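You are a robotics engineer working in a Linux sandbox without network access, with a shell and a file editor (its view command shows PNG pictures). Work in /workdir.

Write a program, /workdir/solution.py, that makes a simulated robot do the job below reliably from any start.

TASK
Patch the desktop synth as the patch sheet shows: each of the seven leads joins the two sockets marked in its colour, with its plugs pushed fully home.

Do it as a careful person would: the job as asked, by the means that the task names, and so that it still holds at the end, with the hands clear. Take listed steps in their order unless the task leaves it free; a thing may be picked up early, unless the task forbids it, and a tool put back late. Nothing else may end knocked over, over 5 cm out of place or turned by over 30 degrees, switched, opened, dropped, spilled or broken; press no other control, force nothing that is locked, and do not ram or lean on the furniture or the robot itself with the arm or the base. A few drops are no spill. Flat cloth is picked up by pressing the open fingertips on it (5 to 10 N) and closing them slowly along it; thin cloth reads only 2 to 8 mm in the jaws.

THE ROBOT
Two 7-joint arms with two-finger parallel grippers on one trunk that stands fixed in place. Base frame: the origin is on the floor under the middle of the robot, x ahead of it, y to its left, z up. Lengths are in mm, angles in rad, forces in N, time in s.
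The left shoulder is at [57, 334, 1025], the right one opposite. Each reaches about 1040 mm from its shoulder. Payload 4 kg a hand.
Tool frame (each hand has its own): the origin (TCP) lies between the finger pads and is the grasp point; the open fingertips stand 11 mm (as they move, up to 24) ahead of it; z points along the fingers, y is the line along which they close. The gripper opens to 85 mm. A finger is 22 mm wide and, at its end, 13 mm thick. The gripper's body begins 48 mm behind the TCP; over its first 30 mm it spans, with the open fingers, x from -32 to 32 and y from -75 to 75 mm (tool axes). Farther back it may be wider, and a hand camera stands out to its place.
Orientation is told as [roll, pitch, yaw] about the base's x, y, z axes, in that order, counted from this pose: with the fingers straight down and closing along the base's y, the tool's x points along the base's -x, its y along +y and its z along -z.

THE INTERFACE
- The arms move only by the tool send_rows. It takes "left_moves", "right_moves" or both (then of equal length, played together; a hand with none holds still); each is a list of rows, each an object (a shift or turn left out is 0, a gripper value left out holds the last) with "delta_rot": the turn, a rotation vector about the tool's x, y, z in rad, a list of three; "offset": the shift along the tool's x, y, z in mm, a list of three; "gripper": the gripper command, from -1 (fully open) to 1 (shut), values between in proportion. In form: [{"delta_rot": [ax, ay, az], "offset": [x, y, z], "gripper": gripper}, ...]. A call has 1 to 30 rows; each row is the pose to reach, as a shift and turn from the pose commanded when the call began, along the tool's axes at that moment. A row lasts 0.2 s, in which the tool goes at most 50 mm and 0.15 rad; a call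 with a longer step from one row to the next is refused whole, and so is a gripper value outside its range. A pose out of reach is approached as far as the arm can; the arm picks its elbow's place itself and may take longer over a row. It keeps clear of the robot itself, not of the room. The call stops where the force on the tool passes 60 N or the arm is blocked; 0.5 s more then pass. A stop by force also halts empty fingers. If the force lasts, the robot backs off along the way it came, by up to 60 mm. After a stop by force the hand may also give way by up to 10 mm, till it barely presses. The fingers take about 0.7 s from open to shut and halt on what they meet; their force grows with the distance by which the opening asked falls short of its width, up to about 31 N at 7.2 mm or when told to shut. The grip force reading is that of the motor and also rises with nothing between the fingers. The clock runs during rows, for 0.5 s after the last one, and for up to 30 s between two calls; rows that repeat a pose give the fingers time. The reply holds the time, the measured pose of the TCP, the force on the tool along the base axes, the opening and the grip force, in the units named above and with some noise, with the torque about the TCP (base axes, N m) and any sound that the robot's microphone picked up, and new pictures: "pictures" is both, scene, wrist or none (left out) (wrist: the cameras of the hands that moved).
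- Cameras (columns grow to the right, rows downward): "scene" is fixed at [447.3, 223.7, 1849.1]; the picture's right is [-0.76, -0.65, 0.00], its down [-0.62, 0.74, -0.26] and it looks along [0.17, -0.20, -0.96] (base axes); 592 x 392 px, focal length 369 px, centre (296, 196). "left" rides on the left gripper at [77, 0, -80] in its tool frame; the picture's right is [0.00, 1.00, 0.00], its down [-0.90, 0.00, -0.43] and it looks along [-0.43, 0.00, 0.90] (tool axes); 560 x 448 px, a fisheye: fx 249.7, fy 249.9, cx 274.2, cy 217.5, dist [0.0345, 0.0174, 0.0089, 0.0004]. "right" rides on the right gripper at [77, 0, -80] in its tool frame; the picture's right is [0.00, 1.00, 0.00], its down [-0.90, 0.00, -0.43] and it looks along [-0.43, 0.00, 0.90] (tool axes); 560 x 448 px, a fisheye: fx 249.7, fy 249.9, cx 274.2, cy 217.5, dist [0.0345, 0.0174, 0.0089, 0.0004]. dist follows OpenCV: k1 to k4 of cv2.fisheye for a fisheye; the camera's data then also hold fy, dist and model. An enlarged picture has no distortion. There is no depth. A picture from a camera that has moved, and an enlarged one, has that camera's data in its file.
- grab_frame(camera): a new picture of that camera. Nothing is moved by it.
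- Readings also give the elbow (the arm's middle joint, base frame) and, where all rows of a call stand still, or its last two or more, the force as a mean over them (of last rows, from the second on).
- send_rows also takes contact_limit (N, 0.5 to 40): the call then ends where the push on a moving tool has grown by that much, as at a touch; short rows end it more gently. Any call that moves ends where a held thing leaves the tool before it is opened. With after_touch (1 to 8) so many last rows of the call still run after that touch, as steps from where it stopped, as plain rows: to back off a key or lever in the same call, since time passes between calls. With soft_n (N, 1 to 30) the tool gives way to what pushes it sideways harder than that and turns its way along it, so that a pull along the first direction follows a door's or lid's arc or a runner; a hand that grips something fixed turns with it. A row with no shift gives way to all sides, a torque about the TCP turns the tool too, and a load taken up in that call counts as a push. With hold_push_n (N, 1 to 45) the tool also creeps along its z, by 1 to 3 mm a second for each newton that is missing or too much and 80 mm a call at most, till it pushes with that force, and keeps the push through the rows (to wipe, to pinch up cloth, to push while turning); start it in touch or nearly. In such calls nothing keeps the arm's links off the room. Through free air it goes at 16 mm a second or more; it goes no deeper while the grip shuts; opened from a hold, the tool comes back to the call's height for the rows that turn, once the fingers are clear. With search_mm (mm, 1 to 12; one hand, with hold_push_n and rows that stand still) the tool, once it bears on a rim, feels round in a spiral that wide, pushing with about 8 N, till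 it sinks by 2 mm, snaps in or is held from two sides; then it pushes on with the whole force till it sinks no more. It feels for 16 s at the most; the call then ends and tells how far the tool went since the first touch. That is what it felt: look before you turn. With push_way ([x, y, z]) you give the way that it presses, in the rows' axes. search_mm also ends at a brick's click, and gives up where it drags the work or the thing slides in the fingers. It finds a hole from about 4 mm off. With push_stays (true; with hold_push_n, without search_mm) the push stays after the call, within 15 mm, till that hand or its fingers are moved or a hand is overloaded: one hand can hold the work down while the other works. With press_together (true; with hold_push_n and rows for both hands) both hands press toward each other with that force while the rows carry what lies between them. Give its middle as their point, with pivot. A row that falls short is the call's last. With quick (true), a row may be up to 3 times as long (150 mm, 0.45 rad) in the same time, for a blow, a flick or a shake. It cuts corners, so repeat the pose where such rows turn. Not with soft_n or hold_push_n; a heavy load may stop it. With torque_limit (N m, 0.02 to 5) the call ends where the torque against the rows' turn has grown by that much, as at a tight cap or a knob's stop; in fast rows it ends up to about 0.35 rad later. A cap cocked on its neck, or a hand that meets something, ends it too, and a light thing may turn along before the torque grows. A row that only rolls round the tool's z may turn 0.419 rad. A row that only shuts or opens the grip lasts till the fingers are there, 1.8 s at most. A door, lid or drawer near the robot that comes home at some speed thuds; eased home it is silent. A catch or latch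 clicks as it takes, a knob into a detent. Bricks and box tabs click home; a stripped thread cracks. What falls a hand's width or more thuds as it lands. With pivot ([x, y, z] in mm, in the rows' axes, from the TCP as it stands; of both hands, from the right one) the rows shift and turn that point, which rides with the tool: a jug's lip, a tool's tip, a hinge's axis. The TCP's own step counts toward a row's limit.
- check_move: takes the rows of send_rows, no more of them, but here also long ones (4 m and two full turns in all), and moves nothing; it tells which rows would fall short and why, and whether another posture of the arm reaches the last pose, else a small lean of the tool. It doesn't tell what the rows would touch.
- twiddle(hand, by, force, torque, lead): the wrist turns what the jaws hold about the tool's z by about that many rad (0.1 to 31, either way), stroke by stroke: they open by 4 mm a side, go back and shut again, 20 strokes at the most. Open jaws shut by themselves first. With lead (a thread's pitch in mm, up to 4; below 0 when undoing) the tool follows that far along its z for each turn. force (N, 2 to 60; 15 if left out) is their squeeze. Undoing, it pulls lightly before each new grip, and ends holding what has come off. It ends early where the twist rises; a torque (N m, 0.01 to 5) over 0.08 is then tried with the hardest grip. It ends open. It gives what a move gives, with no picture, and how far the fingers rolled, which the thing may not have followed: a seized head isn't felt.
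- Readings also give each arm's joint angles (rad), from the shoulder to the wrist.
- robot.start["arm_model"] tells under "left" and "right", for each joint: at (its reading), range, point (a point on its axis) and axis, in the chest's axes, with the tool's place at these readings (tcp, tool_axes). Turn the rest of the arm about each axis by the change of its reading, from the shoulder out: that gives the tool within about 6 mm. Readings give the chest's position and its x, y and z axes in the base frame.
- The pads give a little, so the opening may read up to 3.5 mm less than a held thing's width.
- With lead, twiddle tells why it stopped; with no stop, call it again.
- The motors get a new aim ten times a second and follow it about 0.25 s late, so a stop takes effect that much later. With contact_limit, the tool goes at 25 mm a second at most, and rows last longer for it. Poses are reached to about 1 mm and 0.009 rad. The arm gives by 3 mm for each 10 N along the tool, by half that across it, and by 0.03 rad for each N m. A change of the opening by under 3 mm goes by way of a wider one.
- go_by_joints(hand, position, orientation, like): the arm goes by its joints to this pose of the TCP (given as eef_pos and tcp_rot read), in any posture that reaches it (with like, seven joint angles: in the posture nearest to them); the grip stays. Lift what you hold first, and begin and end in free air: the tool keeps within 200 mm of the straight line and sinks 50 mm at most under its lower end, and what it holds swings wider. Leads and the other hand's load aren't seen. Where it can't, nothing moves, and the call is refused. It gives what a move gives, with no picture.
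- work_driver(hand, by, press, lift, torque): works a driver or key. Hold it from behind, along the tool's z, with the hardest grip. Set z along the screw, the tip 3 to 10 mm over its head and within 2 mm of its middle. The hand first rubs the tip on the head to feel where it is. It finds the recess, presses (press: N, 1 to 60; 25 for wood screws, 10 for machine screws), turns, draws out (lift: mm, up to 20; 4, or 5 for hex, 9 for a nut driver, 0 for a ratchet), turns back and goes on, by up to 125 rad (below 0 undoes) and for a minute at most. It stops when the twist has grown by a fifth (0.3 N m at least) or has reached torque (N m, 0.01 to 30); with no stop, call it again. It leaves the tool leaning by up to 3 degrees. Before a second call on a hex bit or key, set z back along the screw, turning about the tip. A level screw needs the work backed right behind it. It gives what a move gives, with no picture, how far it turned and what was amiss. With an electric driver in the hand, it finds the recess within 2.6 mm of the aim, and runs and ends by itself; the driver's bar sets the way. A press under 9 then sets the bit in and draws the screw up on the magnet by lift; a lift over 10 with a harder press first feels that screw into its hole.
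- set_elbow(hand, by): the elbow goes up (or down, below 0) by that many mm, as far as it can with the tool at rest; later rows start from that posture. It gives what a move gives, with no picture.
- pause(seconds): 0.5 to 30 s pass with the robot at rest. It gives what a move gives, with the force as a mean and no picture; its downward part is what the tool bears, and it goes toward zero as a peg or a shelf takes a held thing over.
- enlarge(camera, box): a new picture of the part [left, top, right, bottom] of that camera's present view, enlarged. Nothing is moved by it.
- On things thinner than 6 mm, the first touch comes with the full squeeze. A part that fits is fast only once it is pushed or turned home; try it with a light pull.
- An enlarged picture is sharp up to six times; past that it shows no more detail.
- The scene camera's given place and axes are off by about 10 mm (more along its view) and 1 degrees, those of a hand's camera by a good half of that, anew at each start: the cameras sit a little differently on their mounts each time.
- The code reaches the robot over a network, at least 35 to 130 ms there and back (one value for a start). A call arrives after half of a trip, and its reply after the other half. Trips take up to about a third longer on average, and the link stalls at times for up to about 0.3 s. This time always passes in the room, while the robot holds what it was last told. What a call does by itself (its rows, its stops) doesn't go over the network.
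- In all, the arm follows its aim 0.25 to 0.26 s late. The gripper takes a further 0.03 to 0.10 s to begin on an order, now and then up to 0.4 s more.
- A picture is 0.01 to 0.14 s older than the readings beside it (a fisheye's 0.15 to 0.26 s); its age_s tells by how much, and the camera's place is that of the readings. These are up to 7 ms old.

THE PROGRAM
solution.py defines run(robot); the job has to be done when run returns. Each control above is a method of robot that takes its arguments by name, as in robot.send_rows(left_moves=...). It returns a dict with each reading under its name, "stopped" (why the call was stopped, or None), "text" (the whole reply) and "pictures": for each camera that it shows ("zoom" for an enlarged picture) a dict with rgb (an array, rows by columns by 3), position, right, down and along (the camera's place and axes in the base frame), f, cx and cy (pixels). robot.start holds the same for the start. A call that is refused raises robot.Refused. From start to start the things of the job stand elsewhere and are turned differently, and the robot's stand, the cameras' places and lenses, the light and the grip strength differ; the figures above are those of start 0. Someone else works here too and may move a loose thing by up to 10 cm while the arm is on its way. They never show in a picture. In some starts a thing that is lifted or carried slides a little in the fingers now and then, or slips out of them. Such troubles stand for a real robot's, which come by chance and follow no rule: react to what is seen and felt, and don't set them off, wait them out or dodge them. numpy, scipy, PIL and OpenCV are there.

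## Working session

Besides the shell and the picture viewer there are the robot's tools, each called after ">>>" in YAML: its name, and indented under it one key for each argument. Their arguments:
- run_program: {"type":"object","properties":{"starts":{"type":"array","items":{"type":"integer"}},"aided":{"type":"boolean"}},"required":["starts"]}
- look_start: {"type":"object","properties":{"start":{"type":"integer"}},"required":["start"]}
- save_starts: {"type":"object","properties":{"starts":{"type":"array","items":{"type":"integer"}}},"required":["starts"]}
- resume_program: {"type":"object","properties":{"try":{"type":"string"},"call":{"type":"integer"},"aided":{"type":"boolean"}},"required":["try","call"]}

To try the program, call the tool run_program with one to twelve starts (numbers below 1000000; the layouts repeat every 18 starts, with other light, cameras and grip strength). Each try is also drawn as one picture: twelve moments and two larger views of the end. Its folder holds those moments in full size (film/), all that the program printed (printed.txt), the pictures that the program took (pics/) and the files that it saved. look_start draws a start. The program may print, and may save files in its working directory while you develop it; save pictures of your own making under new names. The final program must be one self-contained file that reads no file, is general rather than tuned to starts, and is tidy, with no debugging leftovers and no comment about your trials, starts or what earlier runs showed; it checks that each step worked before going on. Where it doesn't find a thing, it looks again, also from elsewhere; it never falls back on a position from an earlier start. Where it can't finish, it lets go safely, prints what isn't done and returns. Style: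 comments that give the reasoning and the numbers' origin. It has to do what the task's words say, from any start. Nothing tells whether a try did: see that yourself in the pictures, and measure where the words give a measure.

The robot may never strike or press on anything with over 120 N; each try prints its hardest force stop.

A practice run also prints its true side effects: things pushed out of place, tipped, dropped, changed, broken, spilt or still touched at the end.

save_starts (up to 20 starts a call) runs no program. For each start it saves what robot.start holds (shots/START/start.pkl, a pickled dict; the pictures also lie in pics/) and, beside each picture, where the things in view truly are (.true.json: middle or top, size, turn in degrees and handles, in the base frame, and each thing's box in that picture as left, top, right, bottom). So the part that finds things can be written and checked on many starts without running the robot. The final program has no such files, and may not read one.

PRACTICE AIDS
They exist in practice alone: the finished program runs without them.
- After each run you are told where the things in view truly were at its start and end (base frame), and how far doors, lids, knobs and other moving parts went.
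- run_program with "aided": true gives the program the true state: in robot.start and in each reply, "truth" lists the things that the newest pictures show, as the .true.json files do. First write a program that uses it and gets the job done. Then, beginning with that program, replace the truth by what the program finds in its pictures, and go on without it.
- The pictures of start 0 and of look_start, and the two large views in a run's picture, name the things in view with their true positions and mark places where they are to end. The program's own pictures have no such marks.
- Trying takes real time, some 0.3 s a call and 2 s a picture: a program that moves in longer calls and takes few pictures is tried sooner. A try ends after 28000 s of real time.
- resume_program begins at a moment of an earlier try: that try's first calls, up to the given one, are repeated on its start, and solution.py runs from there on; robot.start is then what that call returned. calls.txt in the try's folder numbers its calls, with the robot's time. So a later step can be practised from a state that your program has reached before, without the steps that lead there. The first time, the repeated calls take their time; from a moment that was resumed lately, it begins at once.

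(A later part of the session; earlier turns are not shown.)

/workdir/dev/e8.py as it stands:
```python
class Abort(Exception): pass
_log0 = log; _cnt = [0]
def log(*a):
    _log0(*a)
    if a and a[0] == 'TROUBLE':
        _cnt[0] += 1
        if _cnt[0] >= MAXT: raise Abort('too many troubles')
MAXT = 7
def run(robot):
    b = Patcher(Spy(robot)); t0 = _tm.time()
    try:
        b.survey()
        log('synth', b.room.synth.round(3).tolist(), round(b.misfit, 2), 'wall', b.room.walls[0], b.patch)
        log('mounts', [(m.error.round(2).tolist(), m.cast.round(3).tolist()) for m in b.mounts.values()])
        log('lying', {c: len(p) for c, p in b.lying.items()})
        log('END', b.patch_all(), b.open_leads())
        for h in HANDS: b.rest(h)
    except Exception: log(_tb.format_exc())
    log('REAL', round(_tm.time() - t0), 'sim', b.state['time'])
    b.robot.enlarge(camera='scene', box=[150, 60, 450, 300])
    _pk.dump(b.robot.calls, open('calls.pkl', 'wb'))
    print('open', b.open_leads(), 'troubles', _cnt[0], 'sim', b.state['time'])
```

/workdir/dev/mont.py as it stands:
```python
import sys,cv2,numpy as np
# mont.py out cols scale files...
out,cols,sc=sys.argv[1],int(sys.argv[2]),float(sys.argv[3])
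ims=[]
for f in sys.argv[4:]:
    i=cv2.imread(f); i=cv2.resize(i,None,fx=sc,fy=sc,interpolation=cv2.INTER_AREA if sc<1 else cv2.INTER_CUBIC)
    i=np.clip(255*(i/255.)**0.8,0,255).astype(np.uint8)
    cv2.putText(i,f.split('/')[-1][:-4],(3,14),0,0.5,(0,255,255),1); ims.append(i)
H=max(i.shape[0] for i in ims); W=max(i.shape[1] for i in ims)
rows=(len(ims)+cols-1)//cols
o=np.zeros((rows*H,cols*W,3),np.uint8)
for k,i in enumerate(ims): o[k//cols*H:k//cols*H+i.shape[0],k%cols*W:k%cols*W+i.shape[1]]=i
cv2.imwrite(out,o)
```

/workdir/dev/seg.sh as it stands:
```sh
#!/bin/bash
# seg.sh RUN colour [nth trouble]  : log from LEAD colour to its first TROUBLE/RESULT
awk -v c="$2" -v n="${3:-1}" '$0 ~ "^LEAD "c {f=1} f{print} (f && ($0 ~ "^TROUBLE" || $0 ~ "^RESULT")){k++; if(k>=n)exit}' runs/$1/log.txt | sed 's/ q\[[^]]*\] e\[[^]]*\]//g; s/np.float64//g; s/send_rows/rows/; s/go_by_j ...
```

View /workdir/v/a.png

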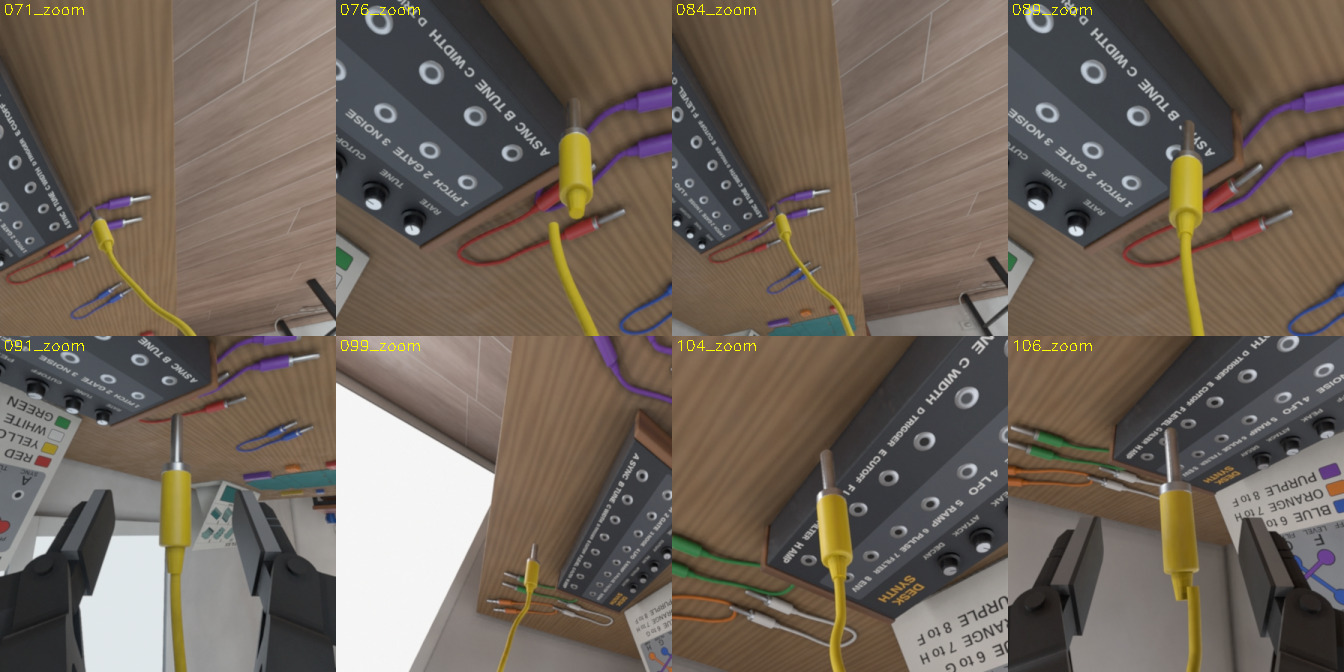

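```bash
cd /workdir; for s in 108 125; do echo == $s; grep -E "^(LEAD|TROUBLE|  hanging|  stereo|  moved|#.*enlarge)" runs/012_start$s/log.txt | grep -B13 "moves away" | sed "s/t= {'camera.*//" | cut -c1-260 | head -32; done; echo; cat runs/012_start{108,117,125}/log.txt | grep -E "^  (stereo|moved)" | tr '\n' ' ' | sed 's/  stereo/\n/g; s/  moved//g' | cut -c1-120 | paste - - -
```

```text
== 108
  hanging left [([588.0, -26.9, 937.8], [0.221, -0.119, -0.968], 1.0, 0.95), ([583.0, -73.8, 951.5], [-0.452, 0.004, -0.892], 0.54, 0.24)] 
#437 enlarge 
  hanging left [([588.9, -15.4, 945.8], [0.208, -0.167, -0.964], 1.0, 0.83), ([593.1, -35.6, 928.9], [0.229, -0.084, -0.97], 0.55, 0.47)] 
  stereo 1.6
#439 enlarge 
  hanging left [([592.2, -20.7, 945.2], [0.202, -0.166, -0.965], 1.0, 0.76), ([592.1, -20.7, 945.2], [0.202, -0.166, -0.965], 0.55, 0.76)] 
  moved [5.2, -0.6, 0.3] bow 12
#443 enlarge 
  hanging left [([593.0, -20.8, 946.9], [0.203, -0.164, -0.965], 1.0, 0.79), ([593.0, -20.8, 946.9], [0.203, -0.164, -0.965], 0.55, 0.79)] 
  moved [5.8, -0.0, 2.0] bow 12
#447 enlarge 
  hanging left [([594.2, -22.2, 946.1], [0.202, -0.166, -0.965], 1.0, 0.73), ([594.2, -22.2, 946.1], [0.202, -0.166, -0.965], 0.55, 0.73)] 
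  moved [7.6, 0.2, 1.2] bow 12
TROUBLE purple the dangling purple plug moves away from the left hand t 1014.9
--
  hanging left [([589.0, -14.7, 946.9], [0.201, -0.175, -0.964], 1.0, 0.98), ([589.5, -143.0, 896.4], [-0.463, 0.073, -0.884], 0.52, 0.28)] 
#460 enlarge 
  hanging left [([588.8, -16.2, 945.7], [0.208, -0.165, -0.964], 1.0, 0.78), ([588.8, -16.2, 945.7], [0.208, -0.165, -0.964], 0.55, 0.78)] 
  stereo 0.6
#463 enlarge 
  hanging left [([592.8, -21.0, 944.9], [0.196, -0.147, -0.969], 1.0, 0.68), ([592.8, -21.0, 944.9], [0.196, -0.147, -0.969], 0.55, 0.68)] 
  moved [5.9, 0.3, -0.5] bow 12
#467 enlarge 
  hanging left [([593.7, -20.3, 946.0], [0.2, -0.163, -0.966], 1.0, 0.87), ([593.7, -20.3, 946.0], [0.2, -0.163, -0.966], 0.55, 0.87)] 
  moved [5.9, 1.5, 0.6] bow 12
#471 enlarge 
  hanging left [([593.8, -22.3, 946.6], [0.199, -0.151, -0.968], 1.0, 0.73), ([593.8, -22.3, 946.6], [0.199, -0.151, -0.968], 0.55, 0.73)] 
  moved [7.6, 0.3, 1.2] bow 12
TROUBLE purple the dangling purple plug moves away from the left hand t 1062.6
--
  hanging left [([589.8, -25.6, 941.3], [0.219, -0.124, -0.968], 1.0, 0.63), ([586.9, -182.5, 909.4], [-0.282, -0.014, -0.959], 0.51, 0.37)] 
#484 enlarge 
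== 125
  hanging right [([579.1, 24.4, 953.5], [-0.09, -0.005, -0.996], 0.98, 0.93)] 
#213 enlarge 
  hanging right [([580.5, 20.6, 954.6], [-0.088, 0.007, -0.996], 1.0, 0.89), ([615.1, 76.0, 887.5], [-0.086, -0.008, -0.996], 0.55, 0.56)] 
  stereo -4.4
#215 enlarge 
  hanging right [([586.6, 22.0, 955.0], [-0.092, -0.052, -0.994], 0.98, 0.86), ([580.7, 23.1, 954.7], [-0.12, -0.204, -0.972], 0.55, 0.5)] 
  moved [7.5, -4.2, -2.1] bow -3
#219 enlarge 
  hanging right [([580.7, 29.5, 956.6], [-0.094, 0.025, -0.995], 1.0, 1.0), ([578.2, 16.1, 956.1], [-0.082, 0.12, -0.989], 0.55, 0.47)] 
  moved [10.1, 5.0, -0.5] bow -3
#223 enlarge 
  hanging right [([580.3, 23.7, 954.2], [-0.1, -0.014, -0.995], 1.0, 0.94), ([579.6, 22.0, 957.3], [-0.111, -0.026, -0.993], 0.55, 0.68)] 
  moved [5.2, 2.0, -2.9] bow -3
TROUBLE orange the dangling orange plug moves away from the right hand t 504.3

	 77.7 	 0.2  [0.4, 0.4, 2.1] bow 6 
 3.4  [4.9, 3.3, 0.8] bow -3  [12.5, -0.7, -0.6] bow -3  [2.9, -1.9, -0.3] bow -3 	 2.3  [3.5, 0.1, -1.1] bow 2 	 -4.6  [4.0, 0.1, -1.7] bow -7 
 4.2  [-0.5, 1.1, 1.7] bow 0 	 -0.8  [0.941, 0.304, -0.414] bow 0 	 95.9 
 1.6  [2.8, 0.8, 1.4] bow 6 	 -1.5  [-4.1, -7.8, -1.0] bow -3  [9.5, -0.7, 0.2] bow -3  [0.516, 0.334, -0.558] bow -3 	 -0.5  [3.2, -0.7, -1.2] bow -1 
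 2.1  [2.2, -0.1, -1.2] bow 0 	 -1.0  [1.297, -0.19, -0.788] bow -12 	 1.6  [5.2, -0.6, 0.3] bow 12  [5.8, -0.0, 2.0] bow 12  [7.6, 0.2, 1.2] bow 12 
 0.6  [5.9, 0.3, -0.5] bow 12  [5.9, 1.5, 0.6] bow 12  [7.6, 0.3, 1.2] bow 12 	 3.5  [5.8, 0.5, 2.0] bow 12  [5.1, 0.1, 2.9] bow 12  [6.4, 0.8, 3.5] bow 12 	 3.5  [4.7, -0.2, 1.4] bow 12 
 -1.2  [3.5, -0.2, -0.6] bow -2 	 24.6 	 19.0 
 82.1 	 -3.1  [-3.1, -1.3, 0.5] bow 6 	 2.9  [8.5, 1.2, -0.9] bow -2  [6.5, -0.6, -0.5] bow -2  [0.648, -0.629, -0.62] bow -2 
 1.1  [4.4, -0.4, -2.0] bow 0 	 -4.8  [3.0, 0.0, -0.5] bow -1 	 -1.9  [2.6, -0.1, -0.5] bow -1 
 1.2  [-0.481, 0.532, -0.807] bow 1 	 0.9  [0.043, -0.07, -0.119] bow 0 	 -1.4  [0.7, 1.7, -8.3] bow 1  [0.5, 1.5, -11.4] bow 1  [0.0, 0.0, 0.0] bow 1 
 0.2  [0.242, 0.162, 0.72] bow 12 	 45.9 	 1.5  [-0.876, -0.6, 1.071] bow 5 
 -3.1  [7.6, -5.7, -3.5] bow -3  [4.2, 1.3, -2.8] bow -3  [2.6, 1.1, -1.3] bow -3 	 13.3 	 -2.4  [1.9, -0.5, -0.7] bow 6 
 1.9  [-0.334, 1.469, 0.983] bow -1 	 1.3  [5.2, -1.2, -2.2] bow 0  [4.6, -0.9, -0.1] bow 0 	 -4.0  [4.4, 0.5, -1.1] bow 1 
 97.3 	 0.5  [-3.9, 0.2, -2.7] bow 6 	 -4.4  [7.5, -4.2, -2.1] bow -3  [10.1, 5.0, -0.5] bow -3  [5.2, 2.0, -2.9] bow -3 
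 -2.3  [-3.8, -5.6, 0.3] bow -3  [6.6, -1.9, -2.7] bow -3  [1.0, 1.5, -1.3] bow -3 	 -3.3  [2.6, 0.5, -0.3] bow -1 	 0.5  [3.9, -1.0, -4.8] bow 0  [4.6, -0.7, -3.0] bow 0  [2.9, -0.7, -2.0] bow 0 
 -4.1  [1.9, -0.2, -1.0] bow -1 	 2.9  [-5.6, 0.6, 3.0] bow 1  [0.588, -0.772, 0.367] bow 1 	 2.5  [0.1, 0.2, 1.9] bow 0 
 -1.6  [-0.9, 0.0, -2.8] bow 0 	 -5.7  [3.6, 0.4, -1.6] bow -1 	 2.6  [1.2, 0.5, 1.5] bow 1 
```

```bash
cd /workdir; dev/seg.sh 012_start108 yellow 2 230 | sed -n 26,75p | cut -c1-230; P=runs/012_start108/pics;  python dev/mont.py v/a.png 4 0.6 $P/102_zoom.png $P/104_zoom.png $P/106_zoom.png $P/111_zoom.png $P/116_zoom.png $P/122_zoom.png $P/134_zoom.png $P/191_zoom.png
```

```text
#67 rows t=161.8  | r [586.4, -40.9, 1072.3] F[0.7, 0.4, 1.2] w56.3
  hanging right [([619.8, 4.5, 935.5], [0.057, 0.09, -0.994], 1.0, 0.99), ([619.8, 4.5, 935.5], [0.057, 0.09, -0.994], 0.55, 0.99)] T[587, 86, 1139]/61 T[621, 7, 919]/6
  stereo 0.2
#69 rows t=166.2  | r [614.2, -3.2, 942.6] F[-0.2, 0.1, 0.3] w56.3
  hanging right [([619.8, 5.2, 937.5], [0.037, 0.065, -0.997], 1.0, 0.87), ([619.8, 5.2, 937.5], [0.037, 0.065, -0.997], 0.55, 0.87)] T[587, 86, 1139]/61 T[620, 6, 919]/6
  moved [0.4, 0.4, 2.1] bow 6
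#71 rows t=169.2  | r [613.9, -2.8, 943.5] F[0.5, -0.4, -0.2] w13.7
#72 rows t=172.6  | l [593.9, 21.9, 967.6] F[-0.4, 0.6, -0.1] w13.6 | r [586.6, -81.3, 1138.5] F[-0.7, -0.6, -1.5] w13.7
#73 rows t=174.0  | l [594.1, 21.9, 968.1] F[-1.0, -0.6, -0.1] w85.1
#74 rows t=175.6  | l [576.1, 50.8, 1017.0] F[-0.7, -0.1, -0.3] w85.1
#75 joints t=177.7  | l [651.5, 137.4, 1130.2] F[0.2, -0.1, 0.0] w85.1
  hanging left [([599.7, -20.0, 965.1], [-0.146, 0.14, -0.979], 0.86, 0.71), ([606.6, -189.9, 931.6], [0.024, 0.053, -0.998], 0.42, 0.34)] T[596, -23, 937]/7 T[586, -82, 1111]/23
  hanging left [([598.7, -22.2, 954.9], [-0.117, -0.011, -0.993], 1.0, 0.97), ([604.2, -60.1, 991.9], [0.306, 0.2, -0.931], 0.51, 0.36)] T[596, -23, 937]/7 T[586, -82, 1111]/23
#80 rows t=186.0  | l [567.6, 21.6, 1090.7] F[0.0, 0.9, -0.5] w56.2
  hanging left [([597.0, -20.3, 955.6], [-0.103, -0.015, -0.995], 1.0, 0.91), ([597.1, -20.3, 955.6], [-0.103, -0.015, -0.995], 0.55, 0.91)] T[596, -23, 937]/7 T[586, -82, 1112]/23
  stereo 3.4
#82 rows t=190.3  | l [592.2, -15.1, 966.2] F[0.7, 0.3, -0.8] w56.2
  hanging left [([603.9, -24.0, 954.5], [-0.147, 0.075, -0.986], 0.98, 0.82), ([603.4, -23.9, 950.8], [-0.139, 0.067, -0.988], 0.55, 0.83)] T[598, -11, 936]/8 T[586, -82, 1111]/23
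  moved [4.9, 3.3, 0.8] bow -3
#84 rows t=193.7  | l [578.8, 4.0, 1000.6] F[-0.4, 0.0, 0.8] w56.2
#86 rows t=197.5  | l [593.4, -13.2, 963.3] F[-0.2, 0.0, 0.0] w56.2
  hanging left [([605.2, -32.6, 953.1], [-0.106, -0.011, -0.994], 1.0, 0.89), ([603.3, -30.7, 949.9], [-0.135, 0.037, -0.99], 0.55, 0.86)] T[600, -28, 935]/6 T[586, -82, 1112]/23
  moved [12.5, -0.7, -0.6] bow -3
#88 rows t=201.6  | l [578.7, 7.4, 995.4] F[0.0, 0.4, -0.7] w56.2
#90 rows t=205.4  | l [591.6, -12.4, 964.4] F[0.8, -0.2, -0.4] w56.2
  hanging left [([598.6, -25.5, 953.3], [-0.12, 0.009, -0.993], 1.0, 0.84), ([598.5, -25.5, 953.3], [-0.119, 0.009, -0.993], 0.55, 0.84)] T[596, -25, 935]/7 T[586, -82, 1112]/23
  moved [2.9, -1.9, -0.3] bow -3
#92 rows t=210.2  | l [591.3, -12.6, 964.4] F[0.9, 0.8, 0.3] w14.0
#93 joints t=212.6  | l [591.1, -13.0, 964.0] F[0.3, -0.7, -0.2] w14.0
#94 rows t=214.9  | l [598.3, 90.1, 971.2] F[0.2, -0.3, -0.5] w14.0 | r [608.0, -55.6, 967.6] F[0.3, 0.1, 0.1] w13.7
#95 rows t=218.9 {'contact_limit': 5} | l [666.3, 85.8, 939.3] F[-0.2, 0.3, -0.3] w14.0 | r [684.7, -44.8, 937.4] F[0.9, -0.1, 0.1] w13.7
  rings [[0.293, -0.302], [0.362, -0.264], [0.368, -0.12], [0.325, -0.045], [0.244, -0.153], [0.079, -0.198], [0.076, -0.162], [0.093, -0.159], [0.048, -0.142], [0.045, -0.244]] [0.0]
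  in hand right [15.0, 0.0, 30.5] 42 -> [([0.359, -0.086, 0.09], 0.63), ([1.1, -1.9, -0.1], 0.74)] T[678, 77, 910]/0 T[692, -38, 912]/2
#97 rows t=224.2 {'contact_limit': 8} | r [683.1, -43.5, 862.3] F[-0.9, -0.7, 0.1] w13.7
#98 rows t=225.1  | r [684.8, -46.6, 862.6] F[0.1, 0.6, -0.8] w13.7
#99 rows t=227.3 {'contact_limit': 7} | r [682.9, -46.3, 846.3] F[-4.0, -0.9, 3.6] w13.7
  entered 0 0 [-1.7, -0.4, 18.5] [-4.0, -0.9, 3.6]
#100 rows t=230.8 {'contact_limit': 26.0} | r [683.7, -45.6, 827.9] F[-2.2, 1.9, 2.3] w13.7 heard: snap stopped in row 14 (right hand): the force on the tool changed by as much as was asked; the commanded pose now lies on the row'
  pushed right yellow [-0.352, 0.525, 0.288] [-2.2, 1.9, 2.3] snap True pitch 42 heading 40
#101 rows t=231.8  | r [684.2, -46.9, 827.4] F[-0.2, -0.8, -0.1] w27.7
#102 rows t=234.0 {'contact_limit': 6} | r [664.3, -63.3, 857.3] F[-1.1, -0.3, 0.3] w27.7
#103 rows t=239.1 {'contact_limit': 5} | r [614.4, -106.3, 947.5] F[0.8, 0.1, 1.4] w27.7
#104 joints t=244.4  | r [480.2, -299.2, 1059.5] F[-0.6, 0.1, 0.4] w27.7
#105 rows t=247.7 {'contact_limit': 5} | l [723.0, 50.2, 939.9] F[0.9, -0.1, 0.1] w14.0
  rings [[1.451, 0.113], [1.344, -0.181], [1.366, -0.568], [1.343, -0.842], [1.114, -0.43], [1.098, -0.837]] [0.961, 0.0]
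  in hand left [18.1, -0.0, 33.9] 50 -> [([0.038, 0.002, 0.48], 0.76), ([1.2, -2.5, 0.6], 0.86)] T[735, 41, 911]/0 T[691, -39, 803]/0
#107 rows t=252.6 {'contact_limit': 8} | l [723.0, 51.4, 866.3] F[0.0, 0.8, -1.3] w14.0
#108 rows t=253.4  | l [724.6, 50.4, 865.6] F[-0.4, 0.1, -0.1] w14.0
#109 rows t=255.1 {'contact_limit': 7} | l [724.9, 50.2, 861.5] F[-0.8, 0.6, 0.3] w14.0 stopped in row 5 (left hand): the force on the tool changed by as much as was asked; the commanded pose now lies on the row's line, as far alo
  entered 0 0 [0.6, 0.0, 31.1] [-0.8, 0.6, 0.3]
```

View /workdir/v/a.png

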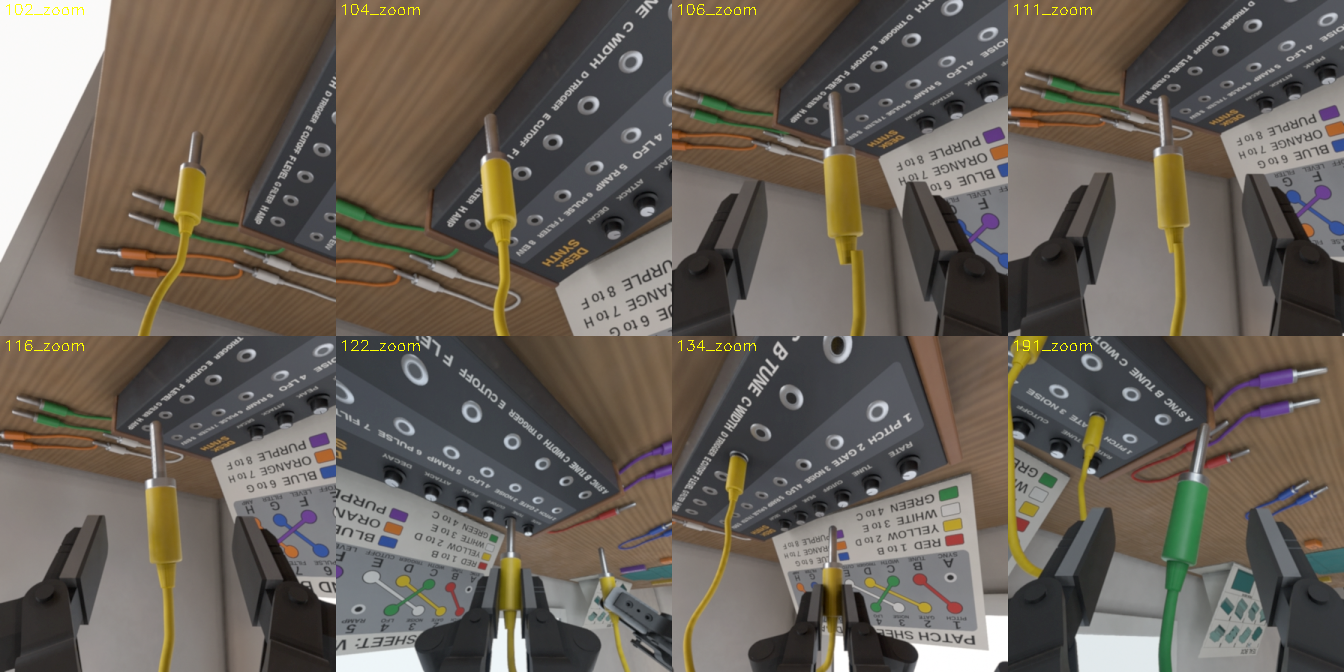

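```bash
cd /workdir; cat > dev/t25.py <<'EOF'
import re,ast,sys,numpy as np
np.set_printoptions(suppress=True,precision=1,linewidth=200)
out={'A2':[], 'A2s':[], 'C':[]}
for run in sys.argv[1:]:
    L=[l for l in open(f'/workdir/runs/{run}/log.txt') if l.startswith(('  hanging','  stereo','  moved'))]
    for a,b in zip(L,L[1:]):
        if not a.startswith('  hanging') or b.startswith('  hanging') or ' T[' not in a: continue
        h=a.split()[1]; fits=ast.literal_eval(a[a.index('['):a.index(' T[')])
        if not fits: continue
        T=[np.array(ast.literal_eval(t)) for t in re.findall(r'T(\[[^]]*\])',a)]; T=min(T,key=lambda t:t[2])
        if T[2]>1000: continue
        f=max(fits,key=lambda f:f[3]+0.3*f[2]); c=np.array(f[0])+18*np.array(f[1]); hd=np.radians(-54 if h=='left' else 54)
        ah=np.array([np.cos(hd),np.sin(hd),0]); M=np.array([ah,np.cross([0,0,1],ah)*(1 if h=='left' else -1),[0,0,1]])
        e=M@(c-T)
        if np.linalg.norm(e)>9: continue
        if b.startswith('  stereo'):
            s=float(b.split()[1])
            if abs(s)<12: out['A2'].append(e); out['A2s'].append(e+s*np.array([.74,0,-.67]))
        else: out['C'].append(e)
for k,v in out.items(): v=np.array(v); print(k,len(v),'median',np.median(v,0),'mad',1.48*np.median(abs(v-np.median(v,0)),0),'std',v.std(0))
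EOF
python dev/t25.py 012_start108 012_start117 012_start125; for s in 108 117 125; do echo == $s; grep -E "^(LEAD|  entered|  pushed|  in hand)" runs/012_start$s/log.txt | sed -E 's/ T\[.*//; s/^LEAD ([a-z]+).*/\1/; s/  in hand (.).* \[.*\] ([0-9]+) -> \[\((\[[^]]*\]), ([0-9.]+)\), \((\[[^]]*\]), ([0-9.]+).*/ \1 p\2 \3 \4 | \5 \6/; s/  entered (-?[0-9]+ -?[0-9]+) (\[[^]]*\]).*/ E(\1)\2/; s/  pushed [a-z]+ [a-z]+ (\[[^]]*\]) .*snap (.).*/ P\1\2/' | tr '\n' ' ' | sed -E 's/ ([lr]) p/\n \1 p/g' | cut -c1-260; echo; done
```

```text
A2 28 median [-0.3 -0.2 -0.7] mad [2.5 0.8 1.8] std [2.4 0.8 1.5]
A2s 28 median [-0.2 -0.2 -0.7] mad [0.7 0.8 0.8] std [1.2 0.8 1. ]
C 34 median [ 1.9 -0.2 -0.9] mad [2.2 1.1 1.2] std [1.9 1.  1.1]
== 108
yellow 
 r p42 [0.359, -0.086, 0.09] 0.63 | [1.1, -1.9, -0.1] 0.74  E(0 0)[-1.7, -0.4, 18.5]  P[-0.352, 0.525, 0.288]T 
 l p50 [0.038, 0.002, 0.48] 0.76 | [1.2, -2.5, 0.6] 0.86  E(0 0)[0.6, 0.0, 31.1]  E(3 0)[2.7, -1.6, 31.4]  E(-3 0)[-1.7, 1.6, 20.4]  P[-1.1, 1.1, 1.6]T green 
 l p41 [-1.301, -0.054, 0.466] 0.52 | [-0.5, -1.9, 0.6] 0.77  E(0 0)[-0.5, 0.6, 19.7]  P[1.053, -0.969, 0.949]T 
 r p40 [0.938, -0.106, -0.198] 0.54 | [2.6, -4.0, -0.2] 0.91  E(0 0)[1.3, 2.3, 19.9]  P[3.4, 3.7, -1.7]T white 
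 l p39 [-0.504, -0.021, 0.681] 0.63 | [-0.671, 0.374, 0.685] 0.56  E(0 0)[-0.0, 1.1, 20.4]  P[1.4, -0.2, 7.5]F  P[1.5, -0.4, 4.8]F  P[0.5, -0.1, 2.2]T 
 r p39 [1.014, -0.05, -0.055] 0.67 | [11.7, -1.2, -0.5] 0.28  E(0 0)[-1.5, 0.2, 19.1]  P[-0.762, 0.462, 0.558]T orange 
 l p44 [-2.1, -0.0, 1.0] 0.41 | [-1.2, -3.1, 1.1] 0.79  E(0 0)[1.6, -0.7, 19.9]  P[3.6, -3.0, -0.1]T 
 r p49 [0.562, -0.117, -0.32] 0.68 | [0.859, -1.328, -0.328] 0.83  E(0 0)[-1.2, 1.0, 28.2]  E(3 0)[2.1, 2.1, 30.1]  E(-3 0)[-1.7, -0.2, 19.3]  P[-0.197, 0.646, 0.043]T blue 
 l p41 [-1.6, -0.1, 0.9] 0.58 | [-0.7, -2.0, 0.9] 0.6  E(0 0)[0.7, 0.9, 20.0]  P[1.428, -0.139, 1.359]T 
 r p40 [-0.518, -0.086, -0.164] 0.53 | [-3.5, 3.9, 0.3] 0.35  E(0 0)[-0.5, 0.7, 27.9]  E(3 0)[1.9, 1.3, 29.8]  E(-3 0)[-1.9, -0.1, 19.5]  P[-0.393, 1.096, 0.059]T purple 
 l p39 [-0.991, 0.019, 0.979] 0.75 | [1.5, 1.3, 0.9] 0.63  E(0 0)[2.0, -1.2, 19.3]  P[2.8, -1.9, 0.1]T 
 r p53 [1.6, -0.0, -0.3] 0.74 | [1.6, -0.7, -0.2] 0.78  E(0 0)[-0.1, 0.7, 19.0]  P[0.253, 1.183, 0.07]T red 

== 117
yellow 
 l p50 [-0.248, -0.115, 0.245] 0.92 | [-0.155, -0.58, 0.238] 0.92  E(0 0)[0.1, 0.5, 28.9]  E(3 0)[2.1, -2.3, 30.2]  E(-3 0)[-1.0, 2.1, 19.4]  P[0.3, 0.5, -12.3]T 
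 r p42 [0.898, -0.019, -0.211] 0.73 | [1.0, -2.7, -0.1] 0.77  E(0 0)[-0.3, -0.5, 27.8]  E(3 0)[2.4, 1.6, 28.9]  E(-3 0)[-1.4, -2.1, 18.3]  P[1.0, 0.2, -7.5]T green 
 l p40 [-1.253, 0.07, 0.519] 0.85 | [-1.434, 0.531, 0.525] 0.85  E(0 0)[1.0, -0.7, 19.5]  P[3.4, -3.2, -12.2]T 
 r p39 [1.228, -0.088, -0.078] 0.82 | [1.369, -0.524, -0.072] 0.82  E(0 0)[1.0, -0.5, 19.2]  P[3.1, 1.7, -5.8]T blue 
 l p40 [-0.358, -0.02, 0.512] 0.69 | [-0.274, -0.481, 0.513] 0.61  E(0 0)[0.2, -0.6, 19.1]  P[3.7, -4.5, -11.0]T 
 r p38 [0.548, -0.023, -0.083] 0.87 | [1.6, -1.6, -0.1] 0.89  E(0 0)[-0.1, -0.3, 18.3]  P[2.5, 2.0, -10.9]T white 
 l p39 [-0.079, -0.033, 0.585] 0.82 | [11.7, -4.8, 0.9] 0.35  E(0 0)[-0.5, 0.1, 19.6]  P[2.6, -2.6, 6.0]F  P[7.3, -7.0, 0.0]F  P[0.1, -2.9, 1.3]F  P[3.9, -6.7, -0.5]F  P[2.1, -2.3, 0.2]F  P[5.3, -5.6, -3.4]F 
 l p24 [0.816, 0.015, 0.716] 0.88 | [12.1, -1.2, 0.8] 0.47  E(0 0)[-0.2, -0.3, 19.8]  P[3.1, -3.5, -7.8]T 
 r p48 [3.0, -0.0, 0.6] 0.34 | [12.3, 1.4, -0.2] 0.7  E(0 0)[-0.5, -1.3, 17.7]  P[3.2, 1.7, -15.6]T orange 
 l p41 [-0.952, -0.075, 0.641] 0.66 | [-0.519, -0.993, 0.622] 0.83  E(0 0)[-0.1, -0.1, 21.5]  P[3.6, -5.4, 12.8]F  P[9.7, -13.5, -0.4]F  P[2.0, -4.9, 3.8]F  P[5.8, -10.6, -3.3]F  P[-1.9, -2.4, 4.1]F  P[-1.6, -3.0, 4.0]F 

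== 125
yellow 
 l p39 [-1.115, -0.031, -0.735] 0.61 | [-0.5, -3.9, -0.5] 0.73  E(0 0)[-0.2, 0.0, 19.0]  P[3.0, -3.2, -11.8]T 
 r p42 [1.226, -0.014, 0.235] 0.69 | [1.0, 2.8, 0.1] 0.68  E(0 0)[0.6, 0.5, 17.3]  P[3.3, 3.0, -14.8]T green 
 l p46 [-1.316, -0.033, -0.555] 0.54 | [-0.3, -3.2, -0.7] 0.7  E(0 0)[-0.6, 0.2, 19.7]  P[2.9, -3.4, -11.0]T 
 r p41 [1.2, 0.01, 0.229] 0.92 | [1.16, 0.282, 0.217] 0.92  E(0 0)[0.8, -0.2, 18.6]  P[2.8, 1.1, -2.2]T orange 
 l p43 [-2.8, -0.0, -0.8] 0.48 | [-4.8, -4.3, -0.5] 0.75  E(0 0)[-0.3, -0.1, 29.0]  E(3 0)[1.7, -1.9, 31.1]  E(-3 0)[-1.3, 0.7, 21.2]  P[1.1, -2.5, -11.9]T 
 r p49 [0.942, -0.066, 0.098] 0.92 | [0.983, -0.295, 0.113] 0.92  E(0 0)[0.1, 0.3, 18.2]  P[3.0, 2.1, -15.1]T blue 
 l p50 [-1.6, -0.0, -0.2] 0.67 | [-1.5, -1.5, -0.3] 0.67  E(0 0)[-2.0, 0.6, 20.7]  P[1.8, -3.1, -8.8]T 
 r p39 [0.985, -0.081, 0.289] 0.81 | [2.4, -2.4, 0.4] 0.8  E(0 0)[0.7, -0.2, 18.5]  P[1.369, 0.317, -0.811]T purple 
 l p45 [-1.484, -0.046, -0.568] 0.57 | [-1.035, -1.474, -0.503] 0.66  E(0 0)[-0.2, 0.2, 20.3]  P[2.2, -2.6, -9.8]T 
 r p38 [-0.494, 0.035, 0.321] 0.9 | [-0.676, 0.564, 0.315] 0.89  E(0 0)[0.5, 0.1, 17.9]  P[1.8, 0.9, -13.5]T white 
 l p39 [-0.939, 0.01, -0.477] 0.63 | [0.1, -5.3, -0.2] 0.73  E(0 0)[-0.0, 0.1, 20.3]  P[1.202, -0.698, 0.767]T 
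 r p40 [-1.335, -0.092, 0.192] 0.76 | [4.5, 1.2, -0.1] 0.5  E(0 0)[-1.1, 0.3, 27.2]  E(3 0)[2.0, 1.2, 28.0]  E(-3 0)[-1.7, -1.6, 18.0]  P[0.6, 0.6, -6.2]T red 
 r p39 [0.065, -0.019, 0.159] 0.98 | [1.4, -1.9, 0.2] 0.92  E(0 0)[0.0, 0.4, 18.0]  P[3.7, 3.3, -11.1]T 
 l p42 [0.355, -0.03, -0.842] 0.64 | [0.402, -0.298, -0.829] 0.64  E(0 0)[1.3, -0.7, 30.1]  E(3 0)[2.7, -1.5, 30.5]  E(-3 0)[-1.0, 0.2, 19.5]  P[1.3, -1.4, -11.7]T 
```

```bash
cd /workdir; ls dev; wc -l dev/p*.py dev/dbg.py dev/e8.py; cat dev/b.sh; cat dev/p1_base.py dev/p2_arm.py
```

```text
b.sh
cam0.py
dbg.py
ds.py
e1.py
e2.py
e3.py
e4.py
e5.py
e6.py
e7.py
e8.py
k1.py
kin0.py
lib0.py
mont.py
old011
p1_base.py
p2_arm.py
p3_view.py
p4_plug.py
p4b_sheet.py
p5_move.py
p6_survey.py
p7_hand.py
p7_job.py
p7_old.py
p8_job.py
pl.py
seg.sh
t1.py
t10.py
t11.py
t12.py
t13.py
t14.py
t15.py
t2.py
t20.py
t21.py
t22.py
t23.py
t24.py
t25.py
t3.py
t4.py
t5.py
t6.py
t7.py
t8.py
t9.py
tl.py
vis0.py
    68 dev/p1_base.py
   140 dev/p2_arm.py
   157 dev/p3_view.py
   235 dev/p4_plug.py
    61 dev/p4b_sheet.py
   243 dev/p5_move.py
   189 dev/p6_survey.py
   339 dev/p7_hand.py
   325 dev/p7_job.py
   325 dev/p7_old.py
   345 dev/p8_job.py
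     5 dev/pl.py
    35 dev/dbg.py
    22 dev/e8.py
  2489 total
#!/bin/bash
cd /workdir/dev; cat p1_base.py p2_arm.py p3_view.py p4_plug.py p4b_sheet.py p5_move.py p6_survey.py "$@" > ../solution.py; python -m py_compile ../solution.py
import itertools

import cv2
import numpy as np
from scipy import ndimage
from scipy.optimize import least_squares
from scipy.spatial.transform import Rotation

HANDS = ("left", "right")
OTHER = {"left": "right", "right": "left"}
SIDE = {"left": 1.0, "right": -1.0}
UP = np.array([0.0, 0.0, 1.0])
TOOL_ZERO = np.diag([-1.0, 1.0, -1.0])     # tool axes at roll = pitch = yaw = 0

# Sizes of the things, in mm, measured in close-up pictures.
PITCH, ROW_GAP = 40.0, 46.0                # grid of the sockets
PANEL_HEIGHT = 55.0                        # socket rings above the desk
SYNTH_BOX = (-55.0, 112.0, 182.0, 0.0)     # front, back, half width and top, from the grid's middle
SHEET_BOX = (118.0, 400.0, 260.0, 280.0)   # the space behind the synth in which the sheet stands
DESK_GUESS = 740.0                         # desk height; only a seed, the panel is measured


class Trouble(Exception):
    """A step did not work; the message says what was seen or felt."""


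# --------------------------------------------------------------------------- geometry

def unit(v):
    v = np.asarray(v, float)
    return v / (np.linalg.norm(v, axis=-1, keepdims=True) + 1e-12)


def turn(rotvec):
    return Rotation.from_rotvec(np.asarray(rotvec, float)).as_matrix()


def rotvec(R):
    return Rotation.from_matrix(R).as_rotvec()


def level(angle):
    """Horizontal unit vector with this heading."""
    return np.array([np.cos(angle), np.sin(angle), 0.0])


def tool_axes(lean, heading, roll=0.0):
    """Fingers leaning from straight down toward `heading` (degrees), camera on the near side."""
    lean, heading, roll = np.radians([lean, heading, roll])
    return turn(heading * UP) @ turn([0, -lean, 0]) @ TOOL_ZERO @ turn(roll * UP)


def swing(a, b):
    """Smallest rotation that takes direction a to direction b."""
    axis = np.cross(a, b)
    return turn(unit(axis) * np.arctan2(np.linalg.norm(axis), np.dot(a, b)))


def corners(centre, *half):
    return np.asarray(centre, float) + np.array(list(itertools.product((-1, 1), repeat=3))) * half


def socket_grid(pose, scale=1.0):
    """The 16 sockets for a synth pose (x, y, z, yaw): 1 to 8 (back row), then A to H."""
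    local = [[(0.5 - row) * ROW_GAP, (3.5 - col) * PITCH, 0.0] for row in (0, 1) for col in range(8)]
    return scale * np.array(local) @ turn(pose[3] * UP).T + pose[:3]


# --------------------------------------------------------------------------- arm model

# Balls (x, y, z, radius; tool frame) that cover the hand behind the fingertips:
# knuckles, gripper body, cameras and wrist.
HAND_BALLS = np.array([
    [0, 30, -20, 18], [0, -30, -20, 18], [0, 46, -55, 22], [0, -46, -55, 22],
    [0, 0, -78, 38], [0, 0, -118, 44], [0, 0, -160, 46], [0, 0, -205, 46], [0, 0, -255, 48],
    [77, 0, -88, 24], [56, 26, -150, 24], [56, -26, -150, 24]], float)
ARM_RADII = np.array([62.0, 50, 48, 48, 50, 66, 52, 52, 52])     # wrist ... elbow ... upper arm
RADII = np.r_[HAND_BALLS[:, 3], ARM_RADII]


def about(axis, angles):
    """Rotation matrices about a coordinate axis."""
    i, j = (axis + 1) % 3, (axis + 2) % 3
    R = np.tile(np.eye(3), (len(angles), 1, 1))
    R[:, i, i] = R[:, j, j] = np.cos(angles)
    R[:, j, i], R[:, i, j] = np.sin(angles), -np.sin(angles)
    return R


def zyz(R):
    return (np.arctan2(R[..., 1, 2], R[..., 0, 2]), np.arccos(np.clip(R[..., 2, 2], -1, 1)),
            np.arctan2(R[..., 2, 1], -R[..., 2, 0]))


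class Arm:
    """The arm as a ball-hinge-ball chain. That is within 20 mm of the real one, which is
    enough to choose a posture and to keep the links off the room."""

    def __init__(self, model, chest):
        points, axes = np.array(model["point"]), unit(model["axis"])
        R, upright = np.eye(3), []
        for axis, reading in zip(axes, model["at"]):     # undo the readings: the arm stands upright
            upright.append(R @ axis)
            R = R @ turn(-reading * axis)
        self.signs = np.sign([a[2 - i % 2] for i, a in enumerate(upright)])
        self.mount = Rotation.from_matrix(R @ np.array(model["tool_axes"]).T).as_matrix()
        self.limits = np.array(model["range"])
        self.shoulder = points[1] + chest
        self.upper = np.linalg.norm(points[3] - points[1])
        self.fore = np.linalg.norm(points[5] - points[3])
        self.hand = np.linalg.norm(model["tcp"] - points[5])

    def forward(self, q):
        """Elbow, wrist, TCP and tool axes for rows of joint angles."""
        t = (np.atleast_2d(q) * self.signs).T
        R = about(2, t[0]) @ about(1, t[1]) @ about(2, t[2])
        elbow = self.shoulder + self.upper * R[..., 2]
        R = R @ about(1, t[3])
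        wrist = elbow + self.fore * R[..., 2]
        R = R @ about(2, t[4]) @ about(1, t[5]) @ about(2, t[6])
        return elbow, wrist, wrist + self.hand * R[..., 2], R @ self.mount

    def balls(self, q):
        elbow, wrist, p, R = self.forward(q)
        links = [wrist + (elbow - wrist) * k for k in np.linspace(0, 1, 6)]
        links += [elbow + (self.shoulder - elbow) * k for k in (0.2, 0.4, 0.6)]
        hand = p[:, None] + HAND_BALLS[:, :3] @ R.transpose(0, 2, 1)
        return np.concatenate([hand, np.stack(links, 1)], 1)

    def postures(self, p, R):
        """Joint angles that reach a pose, one row for each swivel of the raised elbow."""
        reach = p - self.hand * R[:, 2] - self.shoulder
        d = np.linalg.norm(reach)
        if not 300 < d < self.upper + self.fore - 6:
            return np.zeros((0, 7))
        n = reach / d
        ahead = (d * d + self.upper ** 2 - self.fore ** 2) / (2 * d)
        high = unit(UP - n * n[2])
        swivel = np.radians(np.arange(-80, 81, 5.0))[:, None]
        out = np.cos(swivel) * high + np.sin(swivel) * np.cross(n, high)
        upper = unit(ahead * n + np.sqrt(self.upper ** 2 - ahead ** 2) * out)
        fore = unit(reach - self.upper * upper)
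        hinge = unit(np.cross(upper, fore))
        first = np.stack([np.cross(hinge, upper), hinge, upper], -1)
        bend = np.arccos(np.clip(np.sum(upper * fore, 1), -1, 1))
        rest = (first @ about(1, bend)).transpose(0, 2, 1) @ R @ self.mount.T
        q = np.column_stack([*zyz(first), bend, *zyz(rest)]) * self.signs
        flipped = q * [1, 1, 1, 1, 1, -1, 1] - np.pi * np.sign(q) * [0, 0, 0, 0, 1, 0, 1]
        q = np.concatenate([q, flipped])                 # the wrist can be bent either way
        return q[self.slack(q).min(1) > 0.1]

    def track(self, q, p, R):
        """The postures on a straight move to a pose, for rows of starting postures. The robot
        spends the least joint motion on such a move, so its elbow drifts."""
        _, _, p0, R0 = self.forward(q)
        shift, spin = p - p0, rotvec(R @ R0.transpose(0, 2, 1))
        count = int(3 + np.linalg.norm(shift[0]) / 15 + np.linalg.norm(spin[0]) / 0.1)
        nudges, path = np.vstack([np.zeros(7), 1e-4 * np.eye(7)]), []
        for k in np.arange(1, count + 1) / count:
            _, _, ps, Rs = self.forward((q[:, None] + nudges).reshape(-1, 7))
            E = np.repeat(turn(k * spin) @ R0, 8, 0) @ Rs.transpose(0, 2, 1)
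            miss = np.hstack([(np.repeat(p0 + k * shift, 8, 0) - ps) / 1000,
                              (E - E.transpose(0, 2, 1))[:, [2, 0, 1], [1, 2, 0]] / 2]).reshape(-1, 8, 6)
            J = (miss[:, :1] - miss[:, 1:]) / 1e-4
            q = q + (J @ np.linalg.solve(J.transpose(0, 2, 1) @ J + 1e-5 * np.eye(6), miss[:, 0, :, None]))[..., 0]
            path.append(q)

    def slack(self, q):
        return np.minimum(q - self.limits[:, 0], self.limits[:, 1] - q)

    def strain(self, q):
        """Grows near joint ends, near stretched or lined-up joints, with a twisted upper arm
        and with the wrist bent backward."""
        slack = self.slack(q)
        return (np.sum(2 * np.maximum(0, 0.5 - slack) ** 2 + 30 * np.maximum(0, 0.1 - slack), 1)
                + 3 * np.maximum(0, 0.55 - abs(q[:, 5])) ** 2 + 6 * np.maximum(0, 0.45 - abs(q[:, 1])) ** 2
                + 0.08 * q[:, 2] ** 2 + 0.03 * q[:, 4] ** 2 + 1.5 * (q[:, 5] < 0))


class Room:
    """What the arms have to keep clear of. The first values are cautious stand-ins that
    the survey replaces."""

    def __init__(self):
        self.desk = DESK_GUESS
        self.front = 480.0                 # x of the desk's near edge
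        self.walls = [-440.0, 900.0]       # y of the desk's right and left end
        self.synth = None                  # x, y, z, yaw of the socket grid

    def to_synth(self, P):
        return (P - self.synth[:3]) @ turn(self.synth[3] * UP)

    def box_distance(self, P, box):
        front, back, half, top = box
        x, y, z = np.moveaxis(self.to_synth(P), -1, 0)
        gaps = np.stack([np.maximum(front - x, x - back), abs(y) - half, z - top])
        return np.linalg.norm(np.maximum(gaps, 0), axis=0) + np.minimum(gaps.max(0), 0)

    def distance(self, P):
        x, y, z = np.moveaxis(P, -1, 0)
        gaps = [np.hypot(np.maximum(self.front - x, 0), np.maximum(z - self.desk, 0)),
                y - self.walls[0], self.walls[1] - y]
        if self.synth is not None:
            gaps += [self.box_distance(P, SYNTH_BOX), self.box_distance(P, SHEET_BOX)]
        return np.min(gaps, axis=0)
```

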